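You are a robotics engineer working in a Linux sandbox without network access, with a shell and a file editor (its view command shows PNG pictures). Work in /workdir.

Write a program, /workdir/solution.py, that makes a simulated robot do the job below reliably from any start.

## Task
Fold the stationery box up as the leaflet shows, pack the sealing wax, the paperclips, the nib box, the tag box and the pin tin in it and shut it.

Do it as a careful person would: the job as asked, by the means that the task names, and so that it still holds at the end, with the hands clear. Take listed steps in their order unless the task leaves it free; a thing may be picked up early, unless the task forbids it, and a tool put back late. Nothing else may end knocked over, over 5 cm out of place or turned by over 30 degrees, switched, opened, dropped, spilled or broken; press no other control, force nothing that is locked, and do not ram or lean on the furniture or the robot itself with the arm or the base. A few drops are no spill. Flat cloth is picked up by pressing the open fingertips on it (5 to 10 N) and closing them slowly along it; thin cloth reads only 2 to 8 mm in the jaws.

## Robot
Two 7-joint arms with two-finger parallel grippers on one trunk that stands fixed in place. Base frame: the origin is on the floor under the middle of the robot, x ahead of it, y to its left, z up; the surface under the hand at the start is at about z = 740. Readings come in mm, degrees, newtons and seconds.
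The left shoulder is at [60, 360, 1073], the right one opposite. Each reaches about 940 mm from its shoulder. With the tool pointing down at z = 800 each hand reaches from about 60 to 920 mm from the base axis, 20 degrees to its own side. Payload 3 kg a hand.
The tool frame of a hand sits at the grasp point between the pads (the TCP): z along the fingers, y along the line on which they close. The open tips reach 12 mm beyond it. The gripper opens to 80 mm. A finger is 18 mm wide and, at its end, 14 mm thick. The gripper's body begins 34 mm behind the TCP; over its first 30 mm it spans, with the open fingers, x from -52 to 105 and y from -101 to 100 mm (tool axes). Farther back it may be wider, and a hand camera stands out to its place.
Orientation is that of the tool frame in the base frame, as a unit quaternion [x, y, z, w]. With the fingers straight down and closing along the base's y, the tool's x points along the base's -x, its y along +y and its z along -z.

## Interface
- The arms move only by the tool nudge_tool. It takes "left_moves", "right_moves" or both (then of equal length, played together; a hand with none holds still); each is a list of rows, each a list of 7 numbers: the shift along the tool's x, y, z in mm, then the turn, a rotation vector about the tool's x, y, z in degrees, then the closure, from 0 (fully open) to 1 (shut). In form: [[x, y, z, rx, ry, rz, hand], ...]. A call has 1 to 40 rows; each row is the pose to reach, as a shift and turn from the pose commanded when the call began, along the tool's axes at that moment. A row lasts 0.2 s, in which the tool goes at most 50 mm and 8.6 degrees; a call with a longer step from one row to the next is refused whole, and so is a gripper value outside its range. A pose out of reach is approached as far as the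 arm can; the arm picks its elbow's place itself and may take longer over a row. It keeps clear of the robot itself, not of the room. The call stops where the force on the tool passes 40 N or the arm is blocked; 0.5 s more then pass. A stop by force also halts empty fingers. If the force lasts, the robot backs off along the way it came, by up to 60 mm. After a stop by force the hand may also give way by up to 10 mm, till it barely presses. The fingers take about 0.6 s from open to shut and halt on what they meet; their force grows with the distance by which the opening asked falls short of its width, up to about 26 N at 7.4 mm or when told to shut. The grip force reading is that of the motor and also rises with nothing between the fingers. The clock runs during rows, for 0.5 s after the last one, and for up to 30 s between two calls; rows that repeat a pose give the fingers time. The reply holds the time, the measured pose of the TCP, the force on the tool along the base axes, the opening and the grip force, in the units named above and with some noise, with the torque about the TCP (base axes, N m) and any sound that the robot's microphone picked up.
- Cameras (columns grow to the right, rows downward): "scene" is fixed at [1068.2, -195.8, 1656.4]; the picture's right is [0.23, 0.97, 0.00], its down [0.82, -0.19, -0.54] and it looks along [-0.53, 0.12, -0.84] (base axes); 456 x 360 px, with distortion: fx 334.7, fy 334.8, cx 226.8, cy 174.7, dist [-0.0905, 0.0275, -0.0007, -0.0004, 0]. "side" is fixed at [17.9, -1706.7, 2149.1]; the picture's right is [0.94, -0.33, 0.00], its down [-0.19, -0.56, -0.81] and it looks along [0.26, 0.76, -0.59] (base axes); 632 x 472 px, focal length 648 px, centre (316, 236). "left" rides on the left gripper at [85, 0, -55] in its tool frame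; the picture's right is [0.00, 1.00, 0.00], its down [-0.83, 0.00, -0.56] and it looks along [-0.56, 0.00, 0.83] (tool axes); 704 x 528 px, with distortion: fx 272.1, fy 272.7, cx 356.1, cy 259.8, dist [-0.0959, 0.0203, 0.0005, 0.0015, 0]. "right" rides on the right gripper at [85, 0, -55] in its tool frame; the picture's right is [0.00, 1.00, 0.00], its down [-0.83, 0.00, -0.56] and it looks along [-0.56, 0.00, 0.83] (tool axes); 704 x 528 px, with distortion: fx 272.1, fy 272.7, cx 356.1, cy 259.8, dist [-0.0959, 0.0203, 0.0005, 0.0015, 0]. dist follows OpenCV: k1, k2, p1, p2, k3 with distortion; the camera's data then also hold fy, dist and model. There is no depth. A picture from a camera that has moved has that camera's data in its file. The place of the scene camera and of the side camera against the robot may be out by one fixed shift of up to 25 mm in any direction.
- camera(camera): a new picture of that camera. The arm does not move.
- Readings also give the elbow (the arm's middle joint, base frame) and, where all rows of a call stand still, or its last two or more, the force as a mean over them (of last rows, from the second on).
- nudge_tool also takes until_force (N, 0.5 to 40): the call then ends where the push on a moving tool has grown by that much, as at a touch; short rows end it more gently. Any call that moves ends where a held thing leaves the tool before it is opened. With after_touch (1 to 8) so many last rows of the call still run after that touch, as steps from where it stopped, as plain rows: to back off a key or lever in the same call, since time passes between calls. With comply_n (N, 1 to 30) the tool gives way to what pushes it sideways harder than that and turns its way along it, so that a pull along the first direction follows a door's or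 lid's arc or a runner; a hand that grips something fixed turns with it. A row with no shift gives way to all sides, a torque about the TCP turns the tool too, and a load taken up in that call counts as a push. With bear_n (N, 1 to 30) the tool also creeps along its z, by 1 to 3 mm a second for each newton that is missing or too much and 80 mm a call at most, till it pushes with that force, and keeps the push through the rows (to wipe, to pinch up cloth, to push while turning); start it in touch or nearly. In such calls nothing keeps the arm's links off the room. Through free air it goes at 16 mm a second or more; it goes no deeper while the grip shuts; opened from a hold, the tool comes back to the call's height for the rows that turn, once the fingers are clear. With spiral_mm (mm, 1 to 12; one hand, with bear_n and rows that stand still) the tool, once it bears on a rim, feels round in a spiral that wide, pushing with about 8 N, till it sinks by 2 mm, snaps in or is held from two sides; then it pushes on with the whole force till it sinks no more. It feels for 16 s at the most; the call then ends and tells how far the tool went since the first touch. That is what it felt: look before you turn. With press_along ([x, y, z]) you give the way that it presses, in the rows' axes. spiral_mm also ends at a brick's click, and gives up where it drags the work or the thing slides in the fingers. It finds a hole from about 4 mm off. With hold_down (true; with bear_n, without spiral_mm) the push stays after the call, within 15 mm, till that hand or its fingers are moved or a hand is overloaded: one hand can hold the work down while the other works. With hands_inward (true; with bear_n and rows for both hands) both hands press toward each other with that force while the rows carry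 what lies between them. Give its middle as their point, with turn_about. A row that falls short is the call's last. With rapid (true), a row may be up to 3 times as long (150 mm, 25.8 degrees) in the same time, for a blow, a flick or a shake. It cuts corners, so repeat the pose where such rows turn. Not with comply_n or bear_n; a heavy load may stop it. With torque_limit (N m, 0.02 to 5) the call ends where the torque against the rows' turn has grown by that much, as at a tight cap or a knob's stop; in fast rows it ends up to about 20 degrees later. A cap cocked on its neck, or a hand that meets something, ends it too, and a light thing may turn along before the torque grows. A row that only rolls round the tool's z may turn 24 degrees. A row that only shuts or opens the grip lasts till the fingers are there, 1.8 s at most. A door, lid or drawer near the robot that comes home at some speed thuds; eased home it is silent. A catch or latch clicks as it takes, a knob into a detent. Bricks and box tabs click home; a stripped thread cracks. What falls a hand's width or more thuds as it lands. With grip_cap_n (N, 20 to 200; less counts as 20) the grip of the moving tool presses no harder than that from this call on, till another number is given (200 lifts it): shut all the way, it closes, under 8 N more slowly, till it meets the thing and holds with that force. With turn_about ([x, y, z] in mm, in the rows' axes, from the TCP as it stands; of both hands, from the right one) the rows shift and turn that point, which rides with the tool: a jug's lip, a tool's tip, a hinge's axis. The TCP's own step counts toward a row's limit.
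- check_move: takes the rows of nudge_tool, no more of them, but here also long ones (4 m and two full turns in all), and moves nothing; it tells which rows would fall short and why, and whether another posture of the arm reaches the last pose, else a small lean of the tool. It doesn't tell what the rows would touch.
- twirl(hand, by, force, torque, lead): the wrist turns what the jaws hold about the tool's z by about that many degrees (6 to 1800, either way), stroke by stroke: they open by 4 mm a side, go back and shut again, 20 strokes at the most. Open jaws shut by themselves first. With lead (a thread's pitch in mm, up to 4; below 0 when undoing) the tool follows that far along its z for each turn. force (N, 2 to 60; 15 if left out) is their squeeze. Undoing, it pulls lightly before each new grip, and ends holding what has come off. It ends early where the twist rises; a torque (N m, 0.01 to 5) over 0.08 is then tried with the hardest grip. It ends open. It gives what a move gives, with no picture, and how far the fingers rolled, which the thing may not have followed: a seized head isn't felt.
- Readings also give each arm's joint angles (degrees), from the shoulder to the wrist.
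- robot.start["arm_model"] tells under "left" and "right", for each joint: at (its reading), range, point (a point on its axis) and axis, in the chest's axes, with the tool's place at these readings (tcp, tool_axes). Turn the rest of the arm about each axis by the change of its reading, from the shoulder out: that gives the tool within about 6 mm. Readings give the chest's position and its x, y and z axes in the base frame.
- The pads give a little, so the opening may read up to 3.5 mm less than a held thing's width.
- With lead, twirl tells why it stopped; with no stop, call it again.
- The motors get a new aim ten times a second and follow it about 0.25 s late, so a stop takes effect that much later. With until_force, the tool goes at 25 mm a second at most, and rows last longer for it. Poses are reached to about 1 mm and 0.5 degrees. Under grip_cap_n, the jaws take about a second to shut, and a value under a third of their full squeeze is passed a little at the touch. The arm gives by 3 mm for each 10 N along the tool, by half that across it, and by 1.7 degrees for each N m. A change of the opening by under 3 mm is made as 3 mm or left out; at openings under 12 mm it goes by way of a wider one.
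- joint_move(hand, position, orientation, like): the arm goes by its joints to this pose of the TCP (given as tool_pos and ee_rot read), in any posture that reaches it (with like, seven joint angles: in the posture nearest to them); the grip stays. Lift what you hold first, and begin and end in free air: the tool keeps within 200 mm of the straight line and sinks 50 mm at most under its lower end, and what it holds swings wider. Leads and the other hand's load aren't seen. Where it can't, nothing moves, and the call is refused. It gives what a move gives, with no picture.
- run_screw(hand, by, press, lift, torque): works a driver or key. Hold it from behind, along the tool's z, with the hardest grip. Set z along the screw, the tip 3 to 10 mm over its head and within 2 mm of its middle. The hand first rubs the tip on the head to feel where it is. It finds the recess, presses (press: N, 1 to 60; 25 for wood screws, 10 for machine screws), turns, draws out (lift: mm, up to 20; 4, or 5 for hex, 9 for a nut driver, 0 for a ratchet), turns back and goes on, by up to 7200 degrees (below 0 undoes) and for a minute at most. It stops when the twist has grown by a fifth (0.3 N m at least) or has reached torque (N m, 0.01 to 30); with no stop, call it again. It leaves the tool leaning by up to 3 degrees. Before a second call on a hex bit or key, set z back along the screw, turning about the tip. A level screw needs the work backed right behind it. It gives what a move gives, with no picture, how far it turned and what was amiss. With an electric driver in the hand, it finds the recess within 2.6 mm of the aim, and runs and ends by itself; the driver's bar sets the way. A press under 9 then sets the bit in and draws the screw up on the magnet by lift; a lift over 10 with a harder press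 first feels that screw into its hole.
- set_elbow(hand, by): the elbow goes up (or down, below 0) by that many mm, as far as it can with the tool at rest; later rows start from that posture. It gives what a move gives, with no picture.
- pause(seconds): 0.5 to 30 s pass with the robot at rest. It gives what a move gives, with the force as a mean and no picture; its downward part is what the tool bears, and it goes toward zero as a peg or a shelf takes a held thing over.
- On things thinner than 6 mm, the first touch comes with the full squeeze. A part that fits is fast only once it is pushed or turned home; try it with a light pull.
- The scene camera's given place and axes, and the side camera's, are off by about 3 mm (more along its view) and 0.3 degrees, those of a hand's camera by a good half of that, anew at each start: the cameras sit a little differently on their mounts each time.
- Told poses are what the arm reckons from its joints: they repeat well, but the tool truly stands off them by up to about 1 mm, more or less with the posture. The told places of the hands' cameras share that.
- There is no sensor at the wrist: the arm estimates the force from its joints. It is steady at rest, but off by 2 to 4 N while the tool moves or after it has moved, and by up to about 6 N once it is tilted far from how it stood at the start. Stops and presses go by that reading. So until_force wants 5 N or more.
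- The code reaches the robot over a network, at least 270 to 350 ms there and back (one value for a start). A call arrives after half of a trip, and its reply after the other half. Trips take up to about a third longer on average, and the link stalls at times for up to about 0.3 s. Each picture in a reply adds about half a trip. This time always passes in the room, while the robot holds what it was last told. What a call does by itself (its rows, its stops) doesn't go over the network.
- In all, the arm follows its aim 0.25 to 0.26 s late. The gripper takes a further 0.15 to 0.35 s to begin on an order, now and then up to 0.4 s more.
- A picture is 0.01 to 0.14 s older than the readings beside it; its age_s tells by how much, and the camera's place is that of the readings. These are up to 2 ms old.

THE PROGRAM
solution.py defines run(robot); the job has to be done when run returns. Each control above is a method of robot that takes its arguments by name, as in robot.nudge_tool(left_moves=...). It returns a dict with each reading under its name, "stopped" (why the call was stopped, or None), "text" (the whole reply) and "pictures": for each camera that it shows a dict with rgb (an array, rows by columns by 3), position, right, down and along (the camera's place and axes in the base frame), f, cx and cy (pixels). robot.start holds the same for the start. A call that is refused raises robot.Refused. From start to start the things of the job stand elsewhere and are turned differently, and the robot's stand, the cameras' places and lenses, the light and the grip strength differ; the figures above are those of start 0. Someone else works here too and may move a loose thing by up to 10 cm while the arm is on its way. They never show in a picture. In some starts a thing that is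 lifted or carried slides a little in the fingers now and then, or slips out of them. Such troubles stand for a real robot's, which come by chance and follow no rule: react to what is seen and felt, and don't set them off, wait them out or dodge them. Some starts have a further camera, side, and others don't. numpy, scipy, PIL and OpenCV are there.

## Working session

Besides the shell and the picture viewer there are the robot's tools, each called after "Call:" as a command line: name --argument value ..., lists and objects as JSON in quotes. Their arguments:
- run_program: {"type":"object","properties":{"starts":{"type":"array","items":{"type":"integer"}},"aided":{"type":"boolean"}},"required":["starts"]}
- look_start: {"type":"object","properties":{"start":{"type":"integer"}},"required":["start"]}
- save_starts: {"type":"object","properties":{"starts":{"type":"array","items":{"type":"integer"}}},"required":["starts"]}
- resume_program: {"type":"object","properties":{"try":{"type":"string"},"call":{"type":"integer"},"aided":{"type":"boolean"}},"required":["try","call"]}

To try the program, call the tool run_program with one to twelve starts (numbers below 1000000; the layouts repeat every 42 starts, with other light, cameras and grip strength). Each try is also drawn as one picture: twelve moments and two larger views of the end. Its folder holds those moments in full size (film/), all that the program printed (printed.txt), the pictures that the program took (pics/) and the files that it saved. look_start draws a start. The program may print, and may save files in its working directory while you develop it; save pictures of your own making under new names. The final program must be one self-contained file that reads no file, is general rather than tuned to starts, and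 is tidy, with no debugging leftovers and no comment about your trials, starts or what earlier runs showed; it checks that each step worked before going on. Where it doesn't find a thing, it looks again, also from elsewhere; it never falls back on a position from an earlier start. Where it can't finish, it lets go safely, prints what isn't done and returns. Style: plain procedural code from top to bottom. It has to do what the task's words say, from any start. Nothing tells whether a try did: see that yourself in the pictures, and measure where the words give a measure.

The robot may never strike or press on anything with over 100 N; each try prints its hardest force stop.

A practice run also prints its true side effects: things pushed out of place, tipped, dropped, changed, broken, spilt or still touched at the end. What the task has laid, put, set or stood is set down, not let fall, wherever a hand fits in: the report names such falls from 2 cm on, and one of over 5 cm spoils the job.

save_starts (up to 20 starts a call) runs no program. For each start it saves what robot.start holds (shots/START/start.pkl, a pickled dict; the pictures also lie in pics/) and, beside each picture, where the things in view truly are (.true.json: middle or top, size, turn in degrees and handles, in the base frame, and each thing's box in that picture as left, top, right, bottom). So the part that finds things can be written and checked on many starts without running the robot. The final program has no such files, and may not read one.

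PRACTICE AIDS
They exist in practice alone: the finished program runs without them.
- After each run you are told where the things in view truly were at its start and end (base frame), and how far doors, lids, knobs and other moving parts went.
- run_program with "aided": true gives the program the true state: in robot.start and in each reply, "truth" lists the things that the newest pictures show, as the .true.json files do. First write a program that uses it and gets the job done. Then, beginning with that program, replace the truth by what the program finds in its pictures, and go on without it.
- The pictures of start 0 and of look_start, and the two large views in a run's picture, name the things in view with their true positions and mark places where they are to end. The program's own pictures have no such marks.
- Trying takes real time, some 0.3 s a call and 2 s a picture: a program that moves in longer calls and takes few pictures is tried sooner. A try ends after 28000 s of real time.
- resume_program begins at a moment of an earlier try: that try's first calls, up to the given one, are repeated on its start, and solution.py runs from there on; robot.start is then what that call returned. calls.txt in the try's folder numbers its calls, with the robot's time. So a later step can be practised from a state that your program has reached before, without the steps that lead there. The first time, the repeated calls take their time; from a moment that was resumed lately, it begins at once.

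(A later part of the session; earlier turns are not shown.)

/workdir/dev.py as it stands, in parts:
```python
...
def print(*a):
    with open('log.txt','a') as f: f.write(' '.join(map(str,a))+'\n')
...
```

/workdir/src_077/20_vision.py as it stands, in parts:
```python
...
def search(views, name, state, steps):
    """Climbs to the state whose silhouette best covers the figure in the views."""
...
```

View /workdir/v442.png

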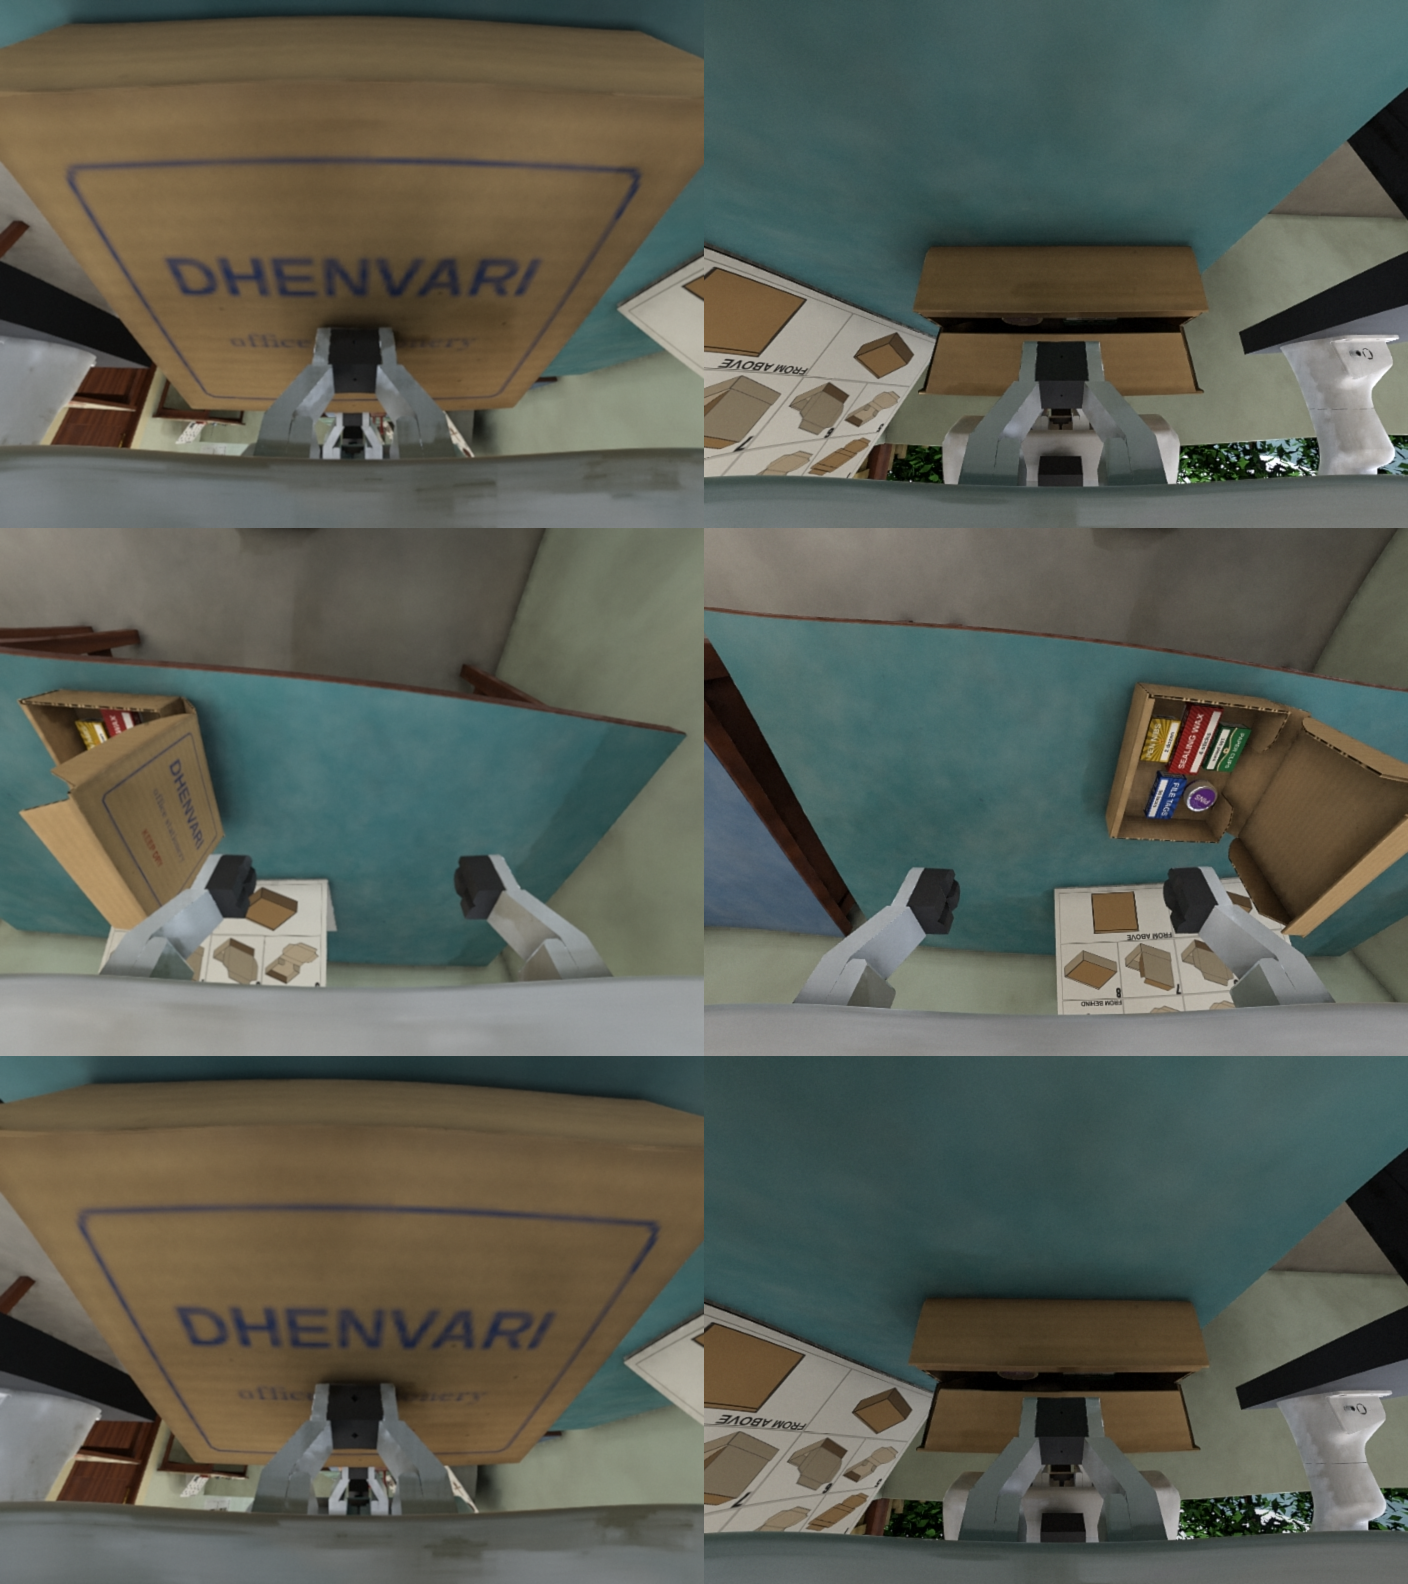

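```bash
cd /workdir
./build.py && cat brief.sh
```

```text
#!/bin/bash
for d in $(ls -d /workdir/runs/* | sort -V | tail -${1:-1}); do echo "## $d"; grep -E "${2:-^   [!~]|MARK|Trying|broke off|Stopped|Error|Refused|HELD|MISSING|folded,|failed}" $d/log.txt | sed -e 's/approached as far as the arm can//' -e 's/; the commanded pose.*//' -e 's/ \[[-0-9 ]*\] \[[-0-9 ]*\]$//' | cut -c1-170 | awk '/^MARK/{printf "%s:%s ",$2,substr($4,1,5);m=1;next}{if(m)print "";m=0;print}'; echo; done
```

Call:
run_program --starts '[442,460]'

```text
start 442: the program ran to its end; ended at 1291 s after 564 calls; force stops 0; side effects: none; picture: runs/118_start442/film.png
truly, at the start (base frame, mm): stationery box middle [700.0, -35.0, 741.0], turned -12.0 degrees; sealing wax middle [564.0, -255.0, 749.0], turned 148.0 degrees; stationery box inside top [700.0, -33.0, 743.0], turned -12.0 degrees; paperclips middle [721.0, -416.0, 750.0], turned -105.0 degrees; nib box middle [564.0, 213.0, 749.0], turned -131.0 degrees; tag box middle [637.0, 330.0, 749.0], turned -32.0 degrees; pin tin middle [539.0, -340.0, 750.0], turned -161.0 degrees; stationery box left front ear middle [559.0, -114.0, 741.0], turned to -0.0 degrees (shut 90.0, open 0.0); stationery box inner wall middle [666.0, -191.0, 741.0], turned to 0.0 degrees (shut 90.0, open 0.0); stationery box wall top middle [672.0, -165.0, 741.0], turned to -0.0 degrees (shut 90.0, open 0.0); stationery box left lid wing middle [636.0, 193.0, 741.0], turned to 0.0 degrees (shut 90.0, open 0.0); stationery box front wall middle [678.0, -138.0, 741.0], turned to -0.0 degrees (shut 90.0, open 0.0); stationery box left back ear middle [604.0, 93.0, 741.0], turned to 0.0 degrees (shut 90.0, open 0.0); stationery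 box left side middle [582.0, -9.0, 741.0], turned to 0.0 degrees (shut 90.0, open 0.0); stationery box lid middle [743.0, 167.0, 741.0], turned to 0.0 degrees (shut 90.0, open 0.0); stationery box back wall middle [722.0, 69.0, 741.0], turned to -0.0 degrees (shut 90.0, open 0.0)
truly, at the end (base frame, mm): stationery box middle [631.0, -66.0, 741.0], turned -7.0 degrees; sealing wax middle [590.0, -62.0, 752.0], turned 174.0 degrees; stationery box inside top [631.0, -65.0, 743.0], turned -7.0 degrees; paperclips middle [601.0, -18.0, 753.0], turned -6.0 degrees; nib box middle [589.0, -106.0, 752.0], turned 174.0 degrees; tag box middle [677.0, -81.0, 752.0], turned -6.0 degrees; pin tin middle [677.0, -29.0, 753.0], turned -118.0 degrees; stationery box wall top middle [622.0, -144.0, 790.0], turned to 79.9 degrees (shut 90.0, open 0.0); stationery box left front ear middle [555.0, -137.0, 765.0], turned to 89.6 degrees (shut 90.0, open 0.0); stationery box lid flap middle [623.0, -136.0, 773.0], turned to 88.0 degrees (shut 90.0, open 0.0); stationery box front wall middle [621.0, -148.0, 766.0], turned to 89.5 degrees (shut 90.0, open 0.0); stationery box inner wall middle [622.0, -141.0, 767.0], turned to 99.1 degrees (shut 90.0, open 0.0); stationery box lid middle [631.0, -59.0, 791.0], turned to 91.4 degrees (shut 90.0, open 0.0); stationery box right front ear middle [689.0, -152.0, 766.0], turned to 89.6 degrees (shut 90.0, open 0.0); stationery box left lid wing middle [540.0, -52.0, 773.0], turned to 91.0 degrees (shut 90.0, open 0.0); stationery box left side middle [535.0, -55.0, 766.0], turned to 90.3 degrees (shut 90.0, open 0.0)
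truly, parts that move: stationery box left front ear turns from 90 (shut) to 0 (open) degrees: -0 at the start, -27.7 to 148 on the way, 89.6 at the end; stationery box inner wall turns from 90 (shut) to 0 (open) degrees: 0 at the start, -0.4 to 111.2 on the way, 99.1 at the end; stationery box wall top turns from 90 (shut) to 0 (open) degrees: -0 at the start, -0.1 to 97.4 on the way, 79.9 at the end; stationery box left lid wing turns from 90 (shut) to 0 (open) degrees: 0 at the start, 0 to 154.9 on the way, 91 at the end; stationery box front wall turns from 90 (shut) to 0 (open) degrees: -0 at the start, -0 to 90.6 on the way, 89.5 at the end; stationery box left back ear turns from 90 (shut) to 0 (open) degrees: 0 at the start, -32.9 to 152.4 on the way, 90.7 at the end; stationery box left side turns from 90 (shut) to 0 (open) degrees: 0 at the start, 0 to 147.8 on the way, 90.3 at the end; stationery box lid turns from 90 (shut) to 0 (open) degrees: 0 at the start, -0.5 to 91.9 on the way, 91.4 at the end

start 460: the program ran to its end; ended at 1395 s after 601 calls; force stops 0; side effects: none; picture: runs/118_start460/film.png
truly, at the start (base frame, mm): stationery box middle [678.0, -5.0, 741.0], turned 33.0 degrees; sealing wax middle [658.0, -252.0, 749.0], turned 104.0 degrees; stationery box inside top [677.0, -4.0, 743.0], turned 33.0 degrees; paperclips middle [755.0, -266.0, 750.0], turned 157.0 degrees; nib box middle [626.0, 412.0, 749.0], turned -143.0 degrees; tag box middle [717.0, 535.0, 749.0], turned -70.0 degrees; pin tin middle [898.0, -131.0, 750.0], turned -55.0 degrees; stationery box left front ear middle [636.0, -161.0, 741.0], turned to -0.0 degrees (shut 90.0, open 0.0); stationery box lid middle [564.0, 167.0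, 741.0], turned to -0.0 degrees (shut 90.0, open 0.0); stationery box lid flap middle [511.0, 247.0, 741.0], turned to 0.0 degrees (shut 90.0, open 0.0); stationery box right lid wing middle [655.0, 230.0, 741.0], turned to 0.0 degrees (shut 90.0, open 0.0); stationery box left lid wing middle [470.0, 109.0, 741.0], turned to 0.0 degrees (shut 90.0, open 0.0); stationery box back wall middle [619.0, 83.0, 741.0], turned to -0.0 degrees (shut 90.0, open 0.0); stationery box inner wall middle [766.0, -139.0, 741.0], turned to -0.0 degrees (shut 90.0, open 0.0); stationery box wall top middle [751.0, -116.0, 741.0], turned to -0.0 degrees (shut 90.0, open 0.0); stationery box left side middle [577.0, -72.0, 741.0], turned to 0.0 degrees (shut 90.0, open 0.0)
truly, at the end (base frame, mm): stationery box middle [637.0, -75.0, 741.0], turned 3.0 degrees; sealing wax middle [601.0, -77.0, 752.0], turned 3.0 degrees; stationery box inside top [637.0, -73.0, 743.0], turned 3.0 degrees; paperclips middle [600.0, -31.0, 753.0], turned -177.0 degrees; nib box middle [603.0, -120.0, 752.0], turned -177.0 degrees; tag box middle [684.0, -81.0, 752.0], turned 3.0 degrees; pin tin middle [676.0, -31.0, 753.0], turned -2.0 degrees; stationery box wall top middle [641.0, -153.0, 790.0], turned to 80.0 degrees (shut 90.0, open 0.0); stationery box left front ear middle [574.0, -157.0, 766.0], turned to 89.6 degrees (shut 90.0, open 0.0); stationery box lid flap middle [640.0, -145.0, 771.0], turned to 87.5 degrees (shut 90.0, open 0.0); stationery box front wall middle [641.0, -157.0, 766.0], turned to 89.5 degrees (shut 90.0, open 0.0); stationery box inner wall middle [641.0, -150.0, 767.0], turned to 99.0 degrees (shut 90.0, open 0.0); stationery box left lid wing middle [546.0,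 -76.0, 772.0], turned to 94.7 degrees (shut 90.0, open 0.0); stationery box left side middle [540.0, -80.0, 766.0], turned to 89.9 degrees (shut 90.0, open 0.0); stationery box lid middle [636.0, -68.0, 790.0], turned to 92.0 degrees (shut 90.0, open 0.0); stationery box right front ear middle [708.0, -150.0, 766.0], turned to 89.6 degrees (shut 90.0, open 0.0)
truly, parts that move: stationery box left front ear turns from 90 (shut) to 0 (open) degrees: -0 at the start, -25.2 to 151.7 on the way, 89.6 at the end; stationery box lid turns from 90 (shut) to 0 (open) degrees: -0 at the start, -0.5 to 92 on the way, 92 at the end; stationery box lid flap turns from 90 (shut) to 0 (open) degrees: 0 at the start, 0 to 136.9 on the way, 87.5 at the end; stationery box right lid wing turns from 90 (shut) to 0 (open) degrees: 0 at the start, 0 to 161.3 on the way, 94.8 at the end; stationery box left lid wing turns from 90 (shut) to 0 (open) degrees: 0 at the start, 0 to 160.8 on the way, 94.7 at the end; stationery box back wall turns from 90 (shut) to 0 (open) degrees: -0 at the start, -1.5 to 90.6 on the way, 87.3 at the end; stationery box inner wall turns from 90 (shut) to 0 (open) degrees: -0 at the start, -0 to 111.7 on the way, 99 at the end; stationery box wall top turns from 90 (shut) to 0 (open) degrees: -0 at the start, -0.1 to 97.8 on the way, 80 at the end
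```

```bash
cd /workdir && sed -n 180,204p runs/117_start460/calls.txt | tr '\n' ';' && ./brief.sh 2 && cat > solution.py <<'E'
def run(robot):
    print(robot.start['text'])
    for c in ('left','right','scene'):
        robot.camera(camera=c)
E
```

```text
180 359.2 s camera;181 366.4 s nudge_tool;182 366.7 s camera;183 367.1 s camera;184 369.8 s nudge_tool;185 372.9 s nudge_tool;186 374.4 s nudge_tool;187 376.8 s nudge_tool;188 378.4 s nudge_tool;189 380.6 s nudge_tool;190 381.9 s nudge_tool;191 384.5 s nudge_tool;192 385.8 s nudge_tool;193 386.3 s camera;194 386.8 s camera;195 390.3 s nudge_tool;196 391.9 s nudge_tool;197 393.7 s nudge_tool;198 396.6 s nudge_tool;199 398.4 s pause;200 405.4 s nudge_tool;201 406.4 s nudge_tool;202 406.7 s camera;203 407.2 s camera;204 414.4 s nudge_tool;## /workdir/runs/118_start442
29:down 50:down 71:down 84:place 94:place 105:place 115:place 134:down 145:fold 154:fold 178:fold 203:fold 220:fold 237:fold 267:fold 
   ! 285 ['heard: click, click']
290:fold 309:fold 327:fold 339:rest_ 363:fold 387:fold 411:fold 429:fold 448:down 469:down 490:down 512:down 533:down 539:shut_ 
The box is folded, packed and shut.

## /workdir/runs/118_start460
29:down 50:down 63:down 84:down 96:place 106:place 117:place 127:place 138:place 147:fold 156:fold 179:fold 203:fold 220:fold 237:fold 267:fold 
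   ! 285 ['heard: click, click']
290:fold 309:fold 327:fold 339:rest_ 363:fold 387:fold 411:fold 435:fold 453:fold 472:down 493:down 515:down 536:down 
A step broke off: the pin tin has moved.
548:down 569:down 575:shut_ 
The box is folded, packed and shut.
```

Call:
resume_program --try "117_start460" --call 198

```text
start 460: the program ran to its end; ended at 398 s after 3 calls; force stops 1, the hardest at 51 N; side effects: vr box is still touched; vr box back is still touched; picture: runs/119_start460/film.png
truly, at the start (base frame, mm): stationery box middle [678.0, -5.0, 741.0], turned 33.0 degrees; sealing wax middle [658.0, -252.0, 749.0], turned 104.0 degrees; stationery box inside top [677.0, -4.0, 743.0], turned 33.0 degrees; paperclips middle [755.0, -266.0, 750.0], turned 157.0 degrees; nib box middle [626.0, 412.0, 749.0], turned -143.0 degrees; tag box middle [717.0, 535.0, 749.0], turned -70.0 degrees; pin tin middle [898.0, -131.0, 750.0], turned -55.0 degrees; stationery box left front ear middle [636.0, -161.0, 741.0], turned to -0.0 degrees (shut 90.0, open 0.0); stationery box lid middle [564.0, 167.0, 741.0], turned to -0.0 degrees (shut 90.0, open 0.0); stationery box lid flap middle [511.0, 247.0, 741.0], turned to 0.0 degrees (shut 90.0, open 0.0); stationery box right lid wing middle [655.0, 230.0, 741.0], turned to 0.0 degrees (shut 90.0, open 0.0); stationery box left lid wing middle [470.0, 109.0, 741.0], turned to 0.0 degrees (shut 90.0, open 0.0); stationery box back wall middle [619.0, 83.0, 741.0], turned to -0.0 degrees (shut 90.0, open 0.0); stationery box inner wall middle [766.0, -139.0, 741.0], turned to -0.0 degrees (shut 90.0, open 0.0); stationery box wall top middle [751.0, -116.0, 741.0], turned to -0.0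 degrees (shut 90.0, open 0.0); stationery box left side middle [577.0, -72.0, 741.0], turned to 0.0 degrees (shut 90.0, open 0.0)
truly, at the end (base frame, mm): stationery box middle [632.0, -74.0, 741.0], turned 5.0 degrees; sealing wax middle [750.0, -404.0, 749.0], turned 104.0 degrees; stationery box inside top [631.0, -73.0, 743.0], turned 5.0 degrees; paperclips middle [785.0, -310.0, 750.0], turned 157.0 degrees; nib box middle [626.0, 412.0, 749.0], turned -143.0 degrees; tag box middle [717.0, 535.0, 749.0], turned -70.0 degrees; pin tin middle [664.0, -426.0, 750.0], turned -55.0 degrees; stationery box back wall middle [622.0, 31.0, 741.0], turned to -0.0 degrees (shut 90.0, open 0.0); stationery box left front ear middle [522.0, -192.0, 748.0], turned to 0.0 degrees (shut 90.0, open 0.0); stationery box left side middle [512.0, -85.0, 748.0], turned to 16.4 degrees (shut 90.0, open 0.0); stationery box right back ear middle [728.0, 38.0, 765.0], turned to -18.5 degrees (shut 90.0, open 0.0); stationery box right side middle [729.0, -66.0, 766.0], turned to 87.2 degrees (shut 90.0, open 0.0); stationery box lid middle [613.0, 131.0, 741.0], turned to 0.0 degrees (shut 90.0, open 0.0); stationery box left back ear middle [503.0, 20.0, 748.0], turned to 0.1 degrees (shut 90.0, open 0.0); stationery box front wall middle [641.0, -180.0, 742.0], turned to 0.0 degrees (shut 90.0, open 0.0); stationery box wall top middle [643.0, -207.0, 742.0], turned to -0.0 degrees (shut 90.0, open 0.0)
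truly, parts that move: stationery box left front ear turns from 90 (shut) to 0 (open) degrees: -0 at the start, -0 to -0 on the way, 0 at the end; stationery box lid turns from 90 (shut) to 0 (open) degrees: -0 at the start, -0 to -0 on the way, 0 at the end; stationery box lid flap turns from 90 (shut) to 0 (open) degrees: 0 at the start, 0 to 0 on the way, 0 at the end; stationery box right lid wing turns from 90 (shut) to 0 (open) degrees: 0 at the start, 0 to 0 on the way, 0 at the end; stationery box left lid wing turns from 90 (shut) to 0 (open) degrees: 0 at the start, 0 to 0 on the way, 0 at the end; stationery box back wall turns from 90 (shut) to 0 (open) degrees: -0 at the start, -0 to -0 on the way, -0 at the end; stationery box inner wall turns from 90 (shut) to 0 (open) degrees: -0 at the start, -0 to -0 on the way, -0 at the end; stationery box wall top turns from 90 (shut) to 0 (open) degrees: -0 at the start, -0 to -0 on the way, -0 at the end
t: 396.6
left_tool_pos: [650.1, -3.3, 756.1]
left_ee_rot: [0.999, 0.044, 0.006, 0.0]
left_force: [-0.2, -0.5, 0.0]
left_moment: [0.03, -0.13, -0.16]
left_grip_width: 79.6
left_grip_force: 0.0
left_joint angles: [7.6, 56.1, 28.6, 88.4, -35.4, 44.1, -123.8]
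left_elbow: [355.0, 281.0, 1189.0]
right_tool_pos: [500.2, -142.9, 790.4]
right_ee_rot: [-0.034, 0.981, 0.188, -0.015]
right_force: [1.4, -0.2, -0.4]
right_moment: [0.27, 0.09, -0.1]
right_grip_width: 8.7
right_grip_force: 0.1
right_joint angles: [7.0, 23.9, 18.0, 137.7, 46.9, 18.8, -25.4]
right_elbow: [254.9, -310.0, 1330.0]
right joints allow a turn about the tool's z of: [150.0, -260.0]
chest position: [0.2, 0.1, 1073.0]
chest axes: [[1.0, 0.0, -0.0001], [0.0, 1.0, -0.0001], [0.0001, 0.0001, 1.0]]
stops so far: 1, the hardest at 51 N
stopped in row 11 (right hand): the force on the tool passed its limit at 51 N (the readings are from after the stop); the commanded pose is now the measured one
```

```bash
cd /workdir && ls runs/119_start460/pics/*.png && python - <<'E'
from PIL import Image
import glob,json
ps=sorted(glob.glob('runs/117_start460/pics/*.png'))
L=[l.split() for l in open('runs/117_start460/calls.txt')]
cams=[int(l[0]) for l in L if l[3]=='camera']
ps=[p for p in ps if '/000_' not in p]
m=dict(zip(cams,ps))
sel=[m[193],m[194]]+[p for p in sorted(glob.glob('runs/119_start460/pics/*.png')) if 'scene' not in p and 'side' not in p][-2:]
print(sel)
out=Image.new('RGB',(704*2,528*2))
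for i,p in enumerate(sel): out.paste(Image.open(p).convert('RGB'),(i%2*704,i//2*528))
out.save('v460.png')
E
grep -n -A32 "^MARK 179" runs/118_start460/log.txt | cut -c1-220
```

```text
runs/119_start460/pics/239_left.png
runs/119_start460/pics/241_right.png
runs/119_start460/pics/242_scene.png
['runs/117_start460/pics/232_left.png', 'runs/117_start460/pics/233_right.png', 'runs/119_start460/pics/239_left.png', 'runs/119_start460/pics/241_right.png']
161:MARK 179 357s fold [-2 17  2] [ 4 11  1]
162-  180 365s fold_up>hover |l [25.8 70.5 88.2] F[-2  0  1] w80 |r [-160.6 -54.2 88.5] F[1 0 0] | 
163-LOOK 182 626.8 -73.6 3.5 0.3s
164-  183 368s fold_up>press |l [24.8 69.6 6.8] F[-1  1  0] w80 | 
165-  184 372s fold_up>press |l [25.7 69.1 3.9] F[-7  5 21] w80 | 
166-  185 373s fold_up>press |l [25.8 69.0 3.9] F[-9  6 25] w80 | 
167-  186 375s lift_edge>reach_edge |r [-160.0 -53.4 15.0] F[ 2 -1  0] | 
168-  187 377s lift_edge>reach_edge |r [-160.3 -52.1 6.4] F[ 2 -1  0] | 
169-  188 379s fold_up>lift_edge |r [-150.4 -53.2 6.6] F[-6 -2  2] | 
170-  189 381s fold_up>lift_edge |r [-149.2 -53.4 6.5] F[-7 -2  3] | 
171-  190 383s fold_up>lift_edge |r [-138.0 -52.1 33.0] F[ 2 -1  0] | 
172-  191 384s fold_up>lift_edge |r [-155.1 -53.0 39.8] F[ 2  0 -3] | 
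173-LOOK 193 631.8 -74.4 3.8 side-=1 0.6s
174-  194 388s fold_up>reach_edge |r [-159.7 -52.7 14.2] F[1 0 0] | 
175-  195 390s fold_up>reach_edge |r [-160.5 -52.9 6.0] F[ 1 -1  0] | 
176-  196 392s fold_side>fold_up |r [-152.5 -53.2 6.2] F[-8 -4 -1] | 
177-  197 398s fold_side>fold_up |r [-70.8 -52.4 26.0] F[-12   1  16] | 
178-  198 404s fold_up>wait |l [25.4 69.6 3.7] F[ 3  2 19] w80 |r [-70.4 -52.4 25.6] F[-11   1  16] | 
179-  199 407s fold_side>fold_up |r [-155.1 -53.4 40.5] F[ 1  0 -2] | 
180-  200 414s look_from_home>go_home |l [-69.2 310.9 252.5] F[-2  1 -2] w80 |r [-102.0 -148.2 252.7] F[ 1 -1  0] w80 | 
181-  201 415s look_from_home>go_home |l [-69.3 310.8 252.4] F[-2  1 -2] w80 |r [-102.0 -148.1 252.8] F[ 1 -1  0] w80 | 
182-LOOK 203 632.0 -74.8 4.2 side-=112 0.7s
183-MARK 203 415s fold [-2 17  2] [ 3 12  1]
184-  204 421s fold_ears>hover |l [-0.5 155.3 88.8] F[-1  0 -1] w72 |r [-139.1 -126.5 88.6] F[ 0 -1 -1] | 
185-LOOK 206 632.1 -74.6 4.0 0.3s
186-  207 424s fold_ears>press |l [-0.1 155.3 8.8] F[-1  0 -1] w72 | 
187-  208 427s fold_ears>press |l [0.5 154.3 5.8] F[-7  2 16] w72 | 
188-  209 430s attempt>fold_ears |r [-138.7 -127.5 9.5] F[1 0 0] | 
189-  210 434s attempt>fold_ears |r [-73.4 -66.4 16.0] F[ 1 -2  0] | 
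190-  211 441s fold_ears>wait |l [0.6 154.2 5.8] F[-6  2 15] w72 |r [-73.3 -66.5 15.8] F[ 2 -1  0] | 
191-  212 444s attempt>fold_ears |r [-78.5 -127.6 69.4] F[ 2 -1 -2] | 
192-  213 447s attempt>fold_ears |r [137.8 -126.8 9.0] F[ 0 -1  2] | 
193-  214 452s attempt>fold_ears |r [72.1 -65.8 15.7] F[ 0 -2 -2] | 
```

View /workdir/v460.png

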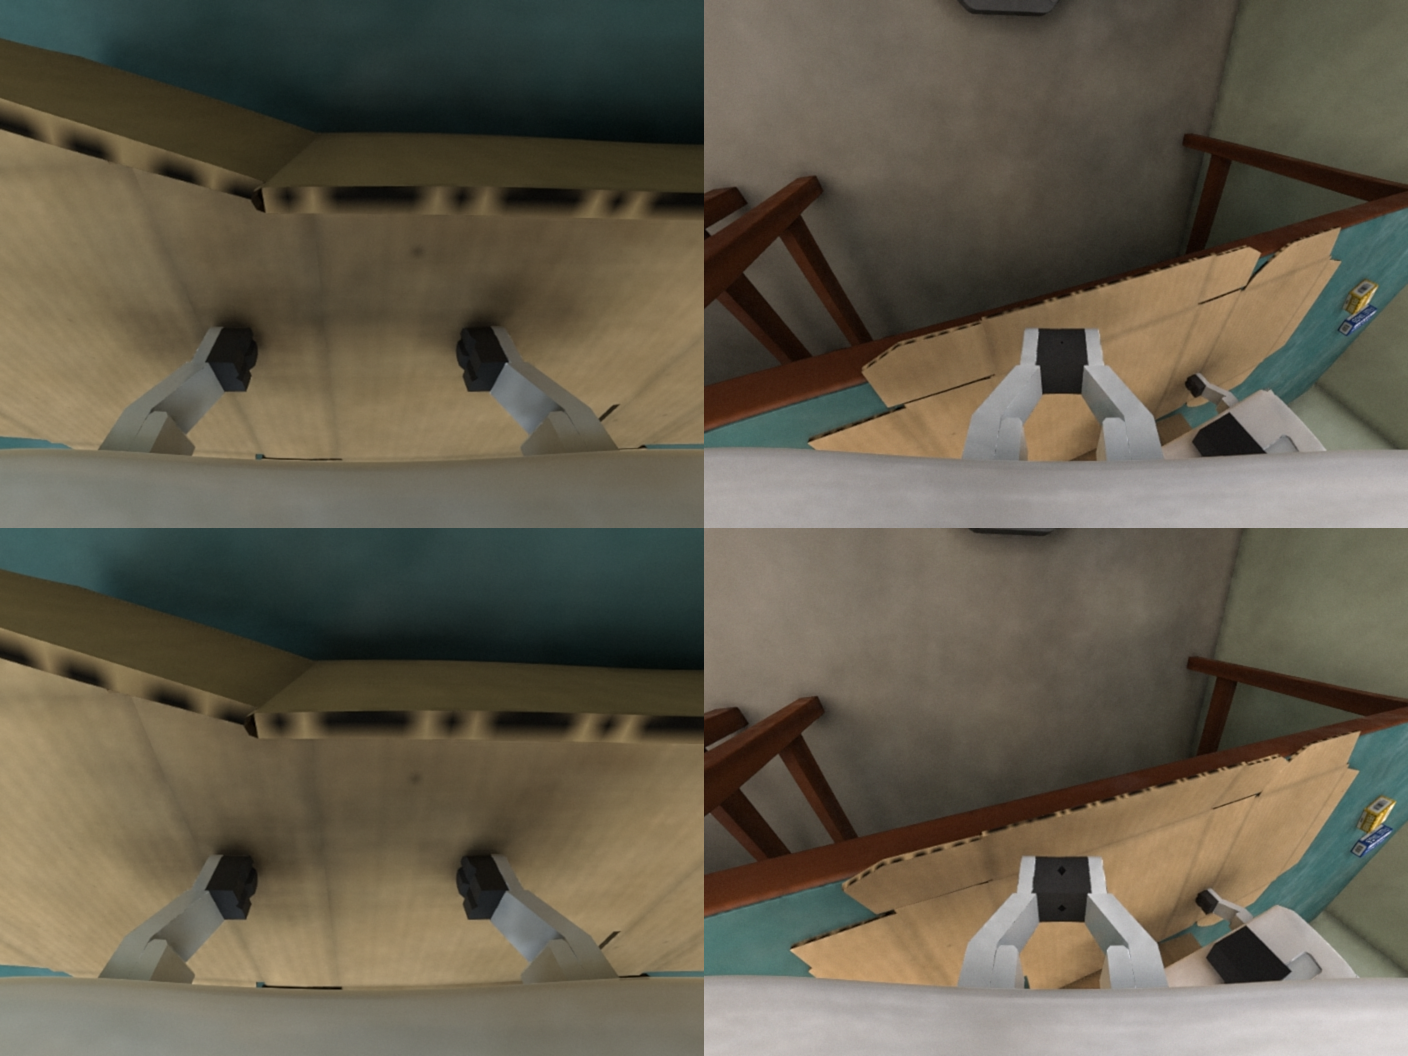

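```bash
cd /workdir && cp solution_117.py solution.py && python - <<'E'
import glob,re
import numpy as np
rows=[];tuck=[]
for d in sorted(glob.glob('runs/*/log.txt'),key=lambda p:int(p.split('/')[1].split('_')[0])):
    n=int(d.split('/')[1].split('_')[0])
    if n<100: continue
    L=open(d).read().split('\n')
    for i,l in enumerate(L):
        if l.startswith('LOOK') and 'fold_up>lift_edge' in L[i-1] and i+4<len(L):
            m=re.search(r'(side[+-]|wing[+-]|flap)=(-?\d+)',l)
            f=re.findall(r'F\[([-\d ]+)\]',L[i+3])
            nxt=[x for x in L[i+1:i+14] if x.startswith('LOOK')]
            if m and f and nxt:
                m2=re.search(re.escape(m.group(1))+r'=(-?\d+)',nxt[0])
                rows.append((d.split('/')[1],m.group(1),int(m.group(2)),f[0],m2 and int(m2.group(1))))
        if l.startswith('LOOK') and 'shut_lid' in L[i-1] and 'lid=' in l and i+3<len(L) and 'shut_lid' in L[i+3]:
            tuck.append((d.split('/')[1],l[5:],L[i+3].split('shut_lid')[1]))
print(len(rows))
for r in rows:
    if r[2]<5 or r[4] is None or r[4]<60: print(r)
print(len(tuck))
for t in tuck: print(t[0],t[1].split(' ',4)[-1],t[2])
E
```

```text
317
('101_start226', 'wing-', 2, '-11   3   0', 91)
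('106_start252', 'side-', 2, '-9 -1  0', 87)
('106_start264', 'side-', 2, '-7 -5  1', 117)
('108_start304', 'side-', 4, '-10  -2   0', 18)
('113_start358', 'side-', 10, '-9 -3  0', 48)
('116_start383', 'flap', 2, ' 0 11  2', 78)
('116_start379', 'flap', 2, '-2  8  2', 23)
('118_start460', 'side-', 1, '-8 -4 -1', 112)
('118_start460', 'wing-', 4, '-12   3   3', -1)
57
101_start241 back=91 lid=71 ERR 1.6 0.5 0.1 back=1 lid=-1 0.7s  |l [-0.4 -3.0 66.2] F[0 1 4] |r [1.1 -79.2 52.5] F[ 0 -4  3] | lid=81 flap=100
106_start169 back=81 lid=67 ERR -0.0 0.6 0.1 back=-9 lid=-4 0.8s  |l [-0.3 -78.5 51.6] F[ 1 -3  1] |r [2.5 -3.7 66.3] F[ 1  1 -1] | lid=82 flap=96
106_start256 back=75 lid=67 ERR 2.2 0.9 0.1 back=-15 lid=-3 0.8s  |l [0.5 -2.3 67.4] F[-2  0  2] |r [0.3 -78.9 52.6] F[ 1 -5  7] | lid=81 flap=99
106_start159 back=81 lid=64 ERR -0.7 1.0 0.4 back=-9 lid=-7 0.8s  |l [0.4 -2.9 66.6] F[-1  0  3] |r [1.0 -79.3 52.8] F[ 2 -4  5] | lid=83 flap=95
106_start252 back=88 lid=72 ERR 0.1 -0.0 -0.5 back=-2 lid=0 0.7s  |l [0.0 -2.7 65.1] F[0 0 3] |r [0.3 -77.6 52.6] F[ 0 -1  7] | back=87 lid=86 flap=91
106_start138 back=89 lid=72 ERR -0.4 -0.2 -0.4 back=-1 lid=1 0.9s  |l [-0.4 -3.1 65.3] F[1 2 2] |r [0.0 -79.3 52.6] F[ 1 -2  5] | lid=82 flap=100
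106_start226 back=91 lid=71 ERR 0.4 -1.3 0.1 back=1 lid=-1 0.8s  |l [-0.4 -4.1 66.0] F[0 1 1] |r [0.7 -78.2 52.0] F[-1 -1  4] | lid=82 flap=95
106_start264 back=89 lid=72 ERR 0.2 -0.3 -0.2 back=-1 lid=1 0.8s  |l [-0.9 -3.1 66.5] F[1 1 2] |r [0.7 -78.9 51.7] F[ 1 -3  5] | lid=82 flap=95
106_start241 back=91 lid=71 ERR 1.7 0.0 -0.0 back=1 lid=-1 0.8s  |l [0.9 -3.4 67.0] F[0 0 4] |r [0.7 -79.1 52.6] F[ 2 -4  3] | lid=81 flap=100
106_start153 back=94 lid=67 ERR 1.0 -0.3 -0.0 back=4 lid=-4 0.7s  |l [1.0 -2.8 66.8] F[0 0 1] |r [1.2 -79.1 52.2] F[1 0 4] | back=89 lid=82 flap=94
106_start229 back=92 lid=69 ERR 0.6 -1.1 0.3 back=2 lid=-2 0.8s  |l [-1.2 -79.2 52.4] F[ 1 -3  5] |r [-1.3 -2.6 66.1] F[0 2 2] | lid=82 flap=98
106_start260 back=89 lid=72 ERR -0.7 1.2 -0.1 back=-1 lid=1 0.8s  |l [-0.5 -2.9 66.0] F[0 3 2] |r [0.6 -79.0 52.7] F[ 1 -5  3] | lid=83 flap=98
107_start289 back=84 lid=58 ERR 1.5 0.5 -0.3 back=-6 lid=-14 0.8s  |l [-0.0 -3.3 65.9] F[-3  4  3] |r [0.9 -79.4 52.6] F[ 0 -2  3] | lid=83 flap=98
107_start280 back=92 lid=70 ERR 0.4 -1.1 0.2 back=1 lid=-1 0.8s  |l [-0.9 -3.1 65.6] F[0 1 3] |r [0.5 -78.9 52.4] F[ 3 -4  4] | back=89 lid=83 flap=96
107_start275 back=90 lid=71 ERR -0.3 0.3 -0.4 back=-0 lid=-0 0.8s  |l [-0.4 -2.8 65.9] F[0 2 1] |r [0.8 -78.4 52.6] F[ 0 -1  2] | lid=83 flap=97
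107_start250 back=91 lid=70 ERR 1.8 -1.1 -0.2 back=0 lid=-1 0.8s  |l [-0.1 -3.6 66.8] F[0 1 1] |r [0.2 -79.0 52.0] F[ 0 -1  2] | lid=81 flap=95
107_start283 back=90 lid=71 ERR 0.2 -2.6 0.1 back=-0 lid=-0 0.8s  |l [1.1 -2.7 65.0] F[1 2 5] |r [0.5 -78.4 52.1] F[-1  1  3] | lid=83 flap=94
107_start247 back=84 lid=54 ERR 0.0 1.2 -0.2 back=-6 lid=-17 0.8s  |l [-0.0 -1.9 66.2] F[0 1 0] |r [0.8 -79.7 52.7] F[ 0 -5  6] | back=88 lid=83 flap=96
107_start273 back=89 lid=73 ERR 1.6 -1.2 -0.4 back=-1 lid=-0 0.8s  |l [0.3 -3.0 65.2] F[ 1 -1  5] |r [0.1 -78.0 52.7] F[-1 -3  4] | back=87 lid=86 flap=91
107_start278 back=93 lid=70 ERR 1.4 0.3 0.6 back=2 lid=-2 0.8s  |l [-0.5 -2.5 64.7] F[ 1 -1  3] |r [0.7 -79.4 52.2] F[ 0 -3  3] | lid=83 flap=94
107_start286 back=92 lid=69 ERR 2.1 -1.4 0.0 back=3 lid=-3 0.9s  |l [-1.4 -79.4 52.6] F[ 0 -3  3] |r [-0.8 -3.4 66.7] F[-1  0  4] | lid=82 flap=98
107_start292 back=90 lid=71 ERR 1.2 -0.8 -0.2 back=1 lid=-1 0.8s  |l [-0.1 -2.7 65.7] F[-2 -2  3] |r [0.6 -78.5 52.3] F[-1 -3  6] | lid=84 flap=93
107_start271 back=99 lid=62 ERR 3.8 -2.2 0.3 back=9 lid=-9 0.8s  |l [-0.1 -79.2 51.9] F[ 0 -5  6] |r [2.1 -3.1 65.2] F[-1  1  3] | 579.0 66.3 -179.3 lid=82 flap=98
108_start297 back=94 lid=67 ERR 2.1 -0.3 -0.3 back=3 lid=-4 0.8s  |l [1.3 -3.4 67.6] F[1 0 2] |r [1.3 -79.2 52.4] F[ 0 -4  3] | lid=81 flap=99
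108_start308 back=91 lid=70 ERR 0.6 0.6 0.0 back=1 lid=-1 0.8s  |l [-0.7 -78.7 51.8] F[ 1 -5  4] |r [0.8 -3.4 67.2] F[1 0 0] | lid=81 flap=99
108_start296 back=75 lid=64 ERR 0.2 -0.8 -0.1 back=-15 lid=-6 0.8s  |l [-0.2 -78.9 52.2] F[ 0 -3  4] |r [0.3 -3.5 68.1] F[1 0 3] | lid=80 flap=100
108_start304 back=89 lid=72 ERR 0.1 0.4 -0.4 back=-1 lid=1 0.7s  |l [-0.2 -2.8 66.1] F[0 1 2] |r [1.3 -78.6 52.2] F[-1 -4  3] | lid=82 flap=97
108_start309 back=78 lid=66 ERR -0.1 0.8 -0.1 back=-12 lid=-5 0.8s  |l [0.1 -3.1 66.2] F[-1  2 -1] |r [0.9 -79.0 52.3] F[ 1 -2  5] | back=88 lid=84 flap=93
108_start311 back=89 lid=71 ERR 0.2 -0.1 0.2 back=-0 lid=0 0.8s  |r [-0.0 -72.9 70.8] F[ 0 -4  1] | flap=110
108_start305 back=96 lid=64 ERR 0.9 0.7 0.2 back=6 lid=-7 0.9s  |l [0.4 -78.4 52.2] F[ 2 -3  2] |r [2.1 -2.7 66.8] F[2 0 0] | lid=82 flap=95
108_start303 back=91 lid=70 ERR 1.6 -0.0 -0.1 back=1 lid=-0 0.9s  |l [-0.1 -79.5 51.9] F[ 2 -4  3] |r [-0.2 -2.8 66.5] F[-2  0  2] | lid=82 flap=97
108_start300 back=75 lid=66 ERR -0.2 -0.9 -0.1 back=-15 lid=-4 0.8s  |l [-0.7 -79.3 52.3] F[ 1 -6  3] |r [1.0 -3.2 67.3] F[-2  0  4] | lid=81 flap=99
108_start301 back=93 lid=70 ERR 0.5 -1.3 0.3 back=2 lid=-2 0.7s  |l [0.7 -3.6 65.8] F[0 1 2] |r [0.6 -78.0 52.1] F[ 1 -2  5] | back=88 lid=84 flap=94
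108_start299 back=88 lid=73 ERR -0.2 -1.7 -0.5 back=-2 lid=1 0.8s  |l [1.0 -3.3 66.3] F[1 0 1] |r [0.3 -78.6 52.1] F[ 1 -2  3] | lid=83 flap=94
108_start307 back=89 lid=72 ERR 0.9 -1.2 -0.3 back=-0 lid=-0 0.8s  |l [0.0 -2.4 66.8] F[-1  2  3] |r [0.8 -78.6 51.7] F[ 0 -1  4] | lid=82 flap=96
113_start335 back=91 lid=71 ERR 0.6 -1.6 -0.1 back=1 lid=-1 0.8s  |l [0.2 -3.9 66.3] F[ 0 -2  2] |r [0.3 -78.4 52.0] F[ 0 -4  2] | lid=82 flap=95
113_start342 back=75 lid=66 ERR -0.1 0.5 0.0 back=-15 lid=-5 0.8s  |l [-1.0 -78.5 52.4] F[-2 -3  4] |r [2.0 -3.2 67.0] F[0 2 0] | lid=82 flap=96
113_start344 back=90 lid=71 ERR 1.1 -0.9 0.1 back=-1 lid=1 0.7s  |l [-1.2 -3.5 66.6] F[-2  1  4] |r [0.8 -78.6 53.0] F[ 1 -2  4] | lid=82 flap=94
113_start372 back=89 lid=73 ERR 0.4 -1.5 -0.0 back=-1 lid=1 0.7s  |l [-0.8 -3.1 66.1] F[-1 -1  3] |r [0.5 -77.6 52.3] F[0 2 2] | back=88 lid=84 flap=93
113_start362 back=91 lid=71 ERR 1.6 -0.8 0.0 back=1 lid=-1 0.8s  |l [1.0 -2.8 65.4] F[1 2 1] |r [0.7 -78.7 52.1] F[ 1 -1  5] | lid=83 flap=94
113_start358 back=91 lid=70 ERR 0.2 -0.1 -0.3 back=1 lid=-1 0.7s  |l [1.3 -3.1 66.2] F[1 0 1] |r [0.6 -79.1 52.3] F[2 0 5] | lid=82 flap=95
113_start349 back=92 lid=70 ERR 0.4 -0.8 0.1 back=2 lid=-2 0.7s  |l [0.4 -2.5 65.3] F[-1  3  2] |r [1.4 -78.1 52.3] F[ 1 -6  3] | lid=83 flap=97
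113_start338 back=81 lid=67 ERR 0.9 0.5 0.4 back=-9 lid=-5 0.8s  |l [-0.0 -78.6 52.2] F[-1 -4  5] |r [0.6 -2.5 66.7] F[-1  0  3] | lid=82 flap=95
116_start376 back=91 lid=69 ERR 1.4 -0.3 -0.7 back=1 lid=-1 0.7s  |l [1.2 -3.1 67.5] F[0 0 1] |r [0.2 -78.2 52.0] F[0 1 2] | lid=81 flap=98
116_start336 back=90 lid=70 ERR 0.5 0.1 -0.0 back=-0 lid=0 0.8s  |l [-0.5 -2.3 67.1] F[1 0 1] |r [0.5 -79.2 52.2] F[ 1 -4  2] | lid=81 flap=95
116_start387 back=91 lid=70 ERR 2.0 0.0 -0.3 back=1 lid=-1 0.8s  |l [-0.0 -79.0 51.9] F[ 0 -3  4] |r [-0.1 -2.8 66.0] F[ 3 -2  3] | lid=82 flap=96
116_start409 back=92 lid=70 ERR 1.9 -1.5 0.3 back=2 lid=-2 0.9s  |l [0.0 -3.6 66.8] F[1 0 2] |r [0.9 -79.0 51.5] F[-1 -4  4] | lid=81 flap=96
116_start383 back=90 lid=71 ERR -0.5 0.3 0.3 back=0 lid=0 0.8s  |l [-0.2 -3.2 66.2] F[-1  0  2] |r [0.7 -79.4 52.2] F[-1 -4  5] | lid=82 flap=98
116_start379 back=84 lid=60 ERR 1.5 0.2 -0.0 back=-6 lid=-12 0.9s  |l [-1.0 -78.1 52.5] F[-2 -1  5] |r [1.1 -3.3 65.2] F[0 0 1] | 612.0 74.3 180.0 back=87 lid=85 flap=92
116_start353 back=91 lid=71 ERR 0.2 -0.3 -0.3 back=0 lid=-0 0.7s  |l [-1.4 -3.1 66.5] F[ 0 -1  3] |r [1.5 -79.1 51.8] F[ 0 -2  6] | lid=81 flap=98
116_start391 back=91 lid=70 ERR 0.5 -1.0 0.0 back=0 lid=-0 0.7s  |l [-1.3 -2.7 66.6] F[0 1 2] |r [0.1 -79.0 52.0] F[ 0 -3  2] | lid=82 flap=96
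116_start397 back=92 lid=69 ERR 0.4 -0.5 -0.3 back=2 lid=-2 0.9s  |l [-0.6 -79.4 52.4] F[ 0 -3  3] |r [0.6 -2.6 65.9] F[1 1 1] | lid=83 flap=95
116_start329 back=90 lid=71 ERR 0.4 -0.1 -0.1 back=1 lid=-1 0.8s  |l [1.2 -2.6 66.3] F[2 0 2] |r [0.9 -79.3 51.6] F[-2 -3  4] | lid=83 flap=95
116_start415 back=87 lid=52 ERR -1.8 1.9 0.6 back=-3 lid=-19 0.9s  |l [-0.6 -3.0 67.0] F[0 1 4] |r [0.5 -79.5 52.3] F[ 3 -2  4] | lid=81 flap=102
116_start403 back=91 lid=70 ERR -0.9 3.2 0.1 back=1 lid=-1 0.8s  |l [-0.3 -3.6 65.6] F[-3  3  2] |r [0.7 -79.8 53.1] F[-1 -4  4] | lid=81 flap=104
118_start442 back=92 lid=69 0.8s  |l [0.6 -3.1 66.7] F[0 0 2] |r [0.9 -79.7 51.6] F[ 1 -2  3] | 
118_start460 back=90 lid=71 0.9s  |l [0.2 -2.9 68.1] F[-1  2  1] |r [1.0 -78.0 52.0] F[ 1 -2  2] | 
```

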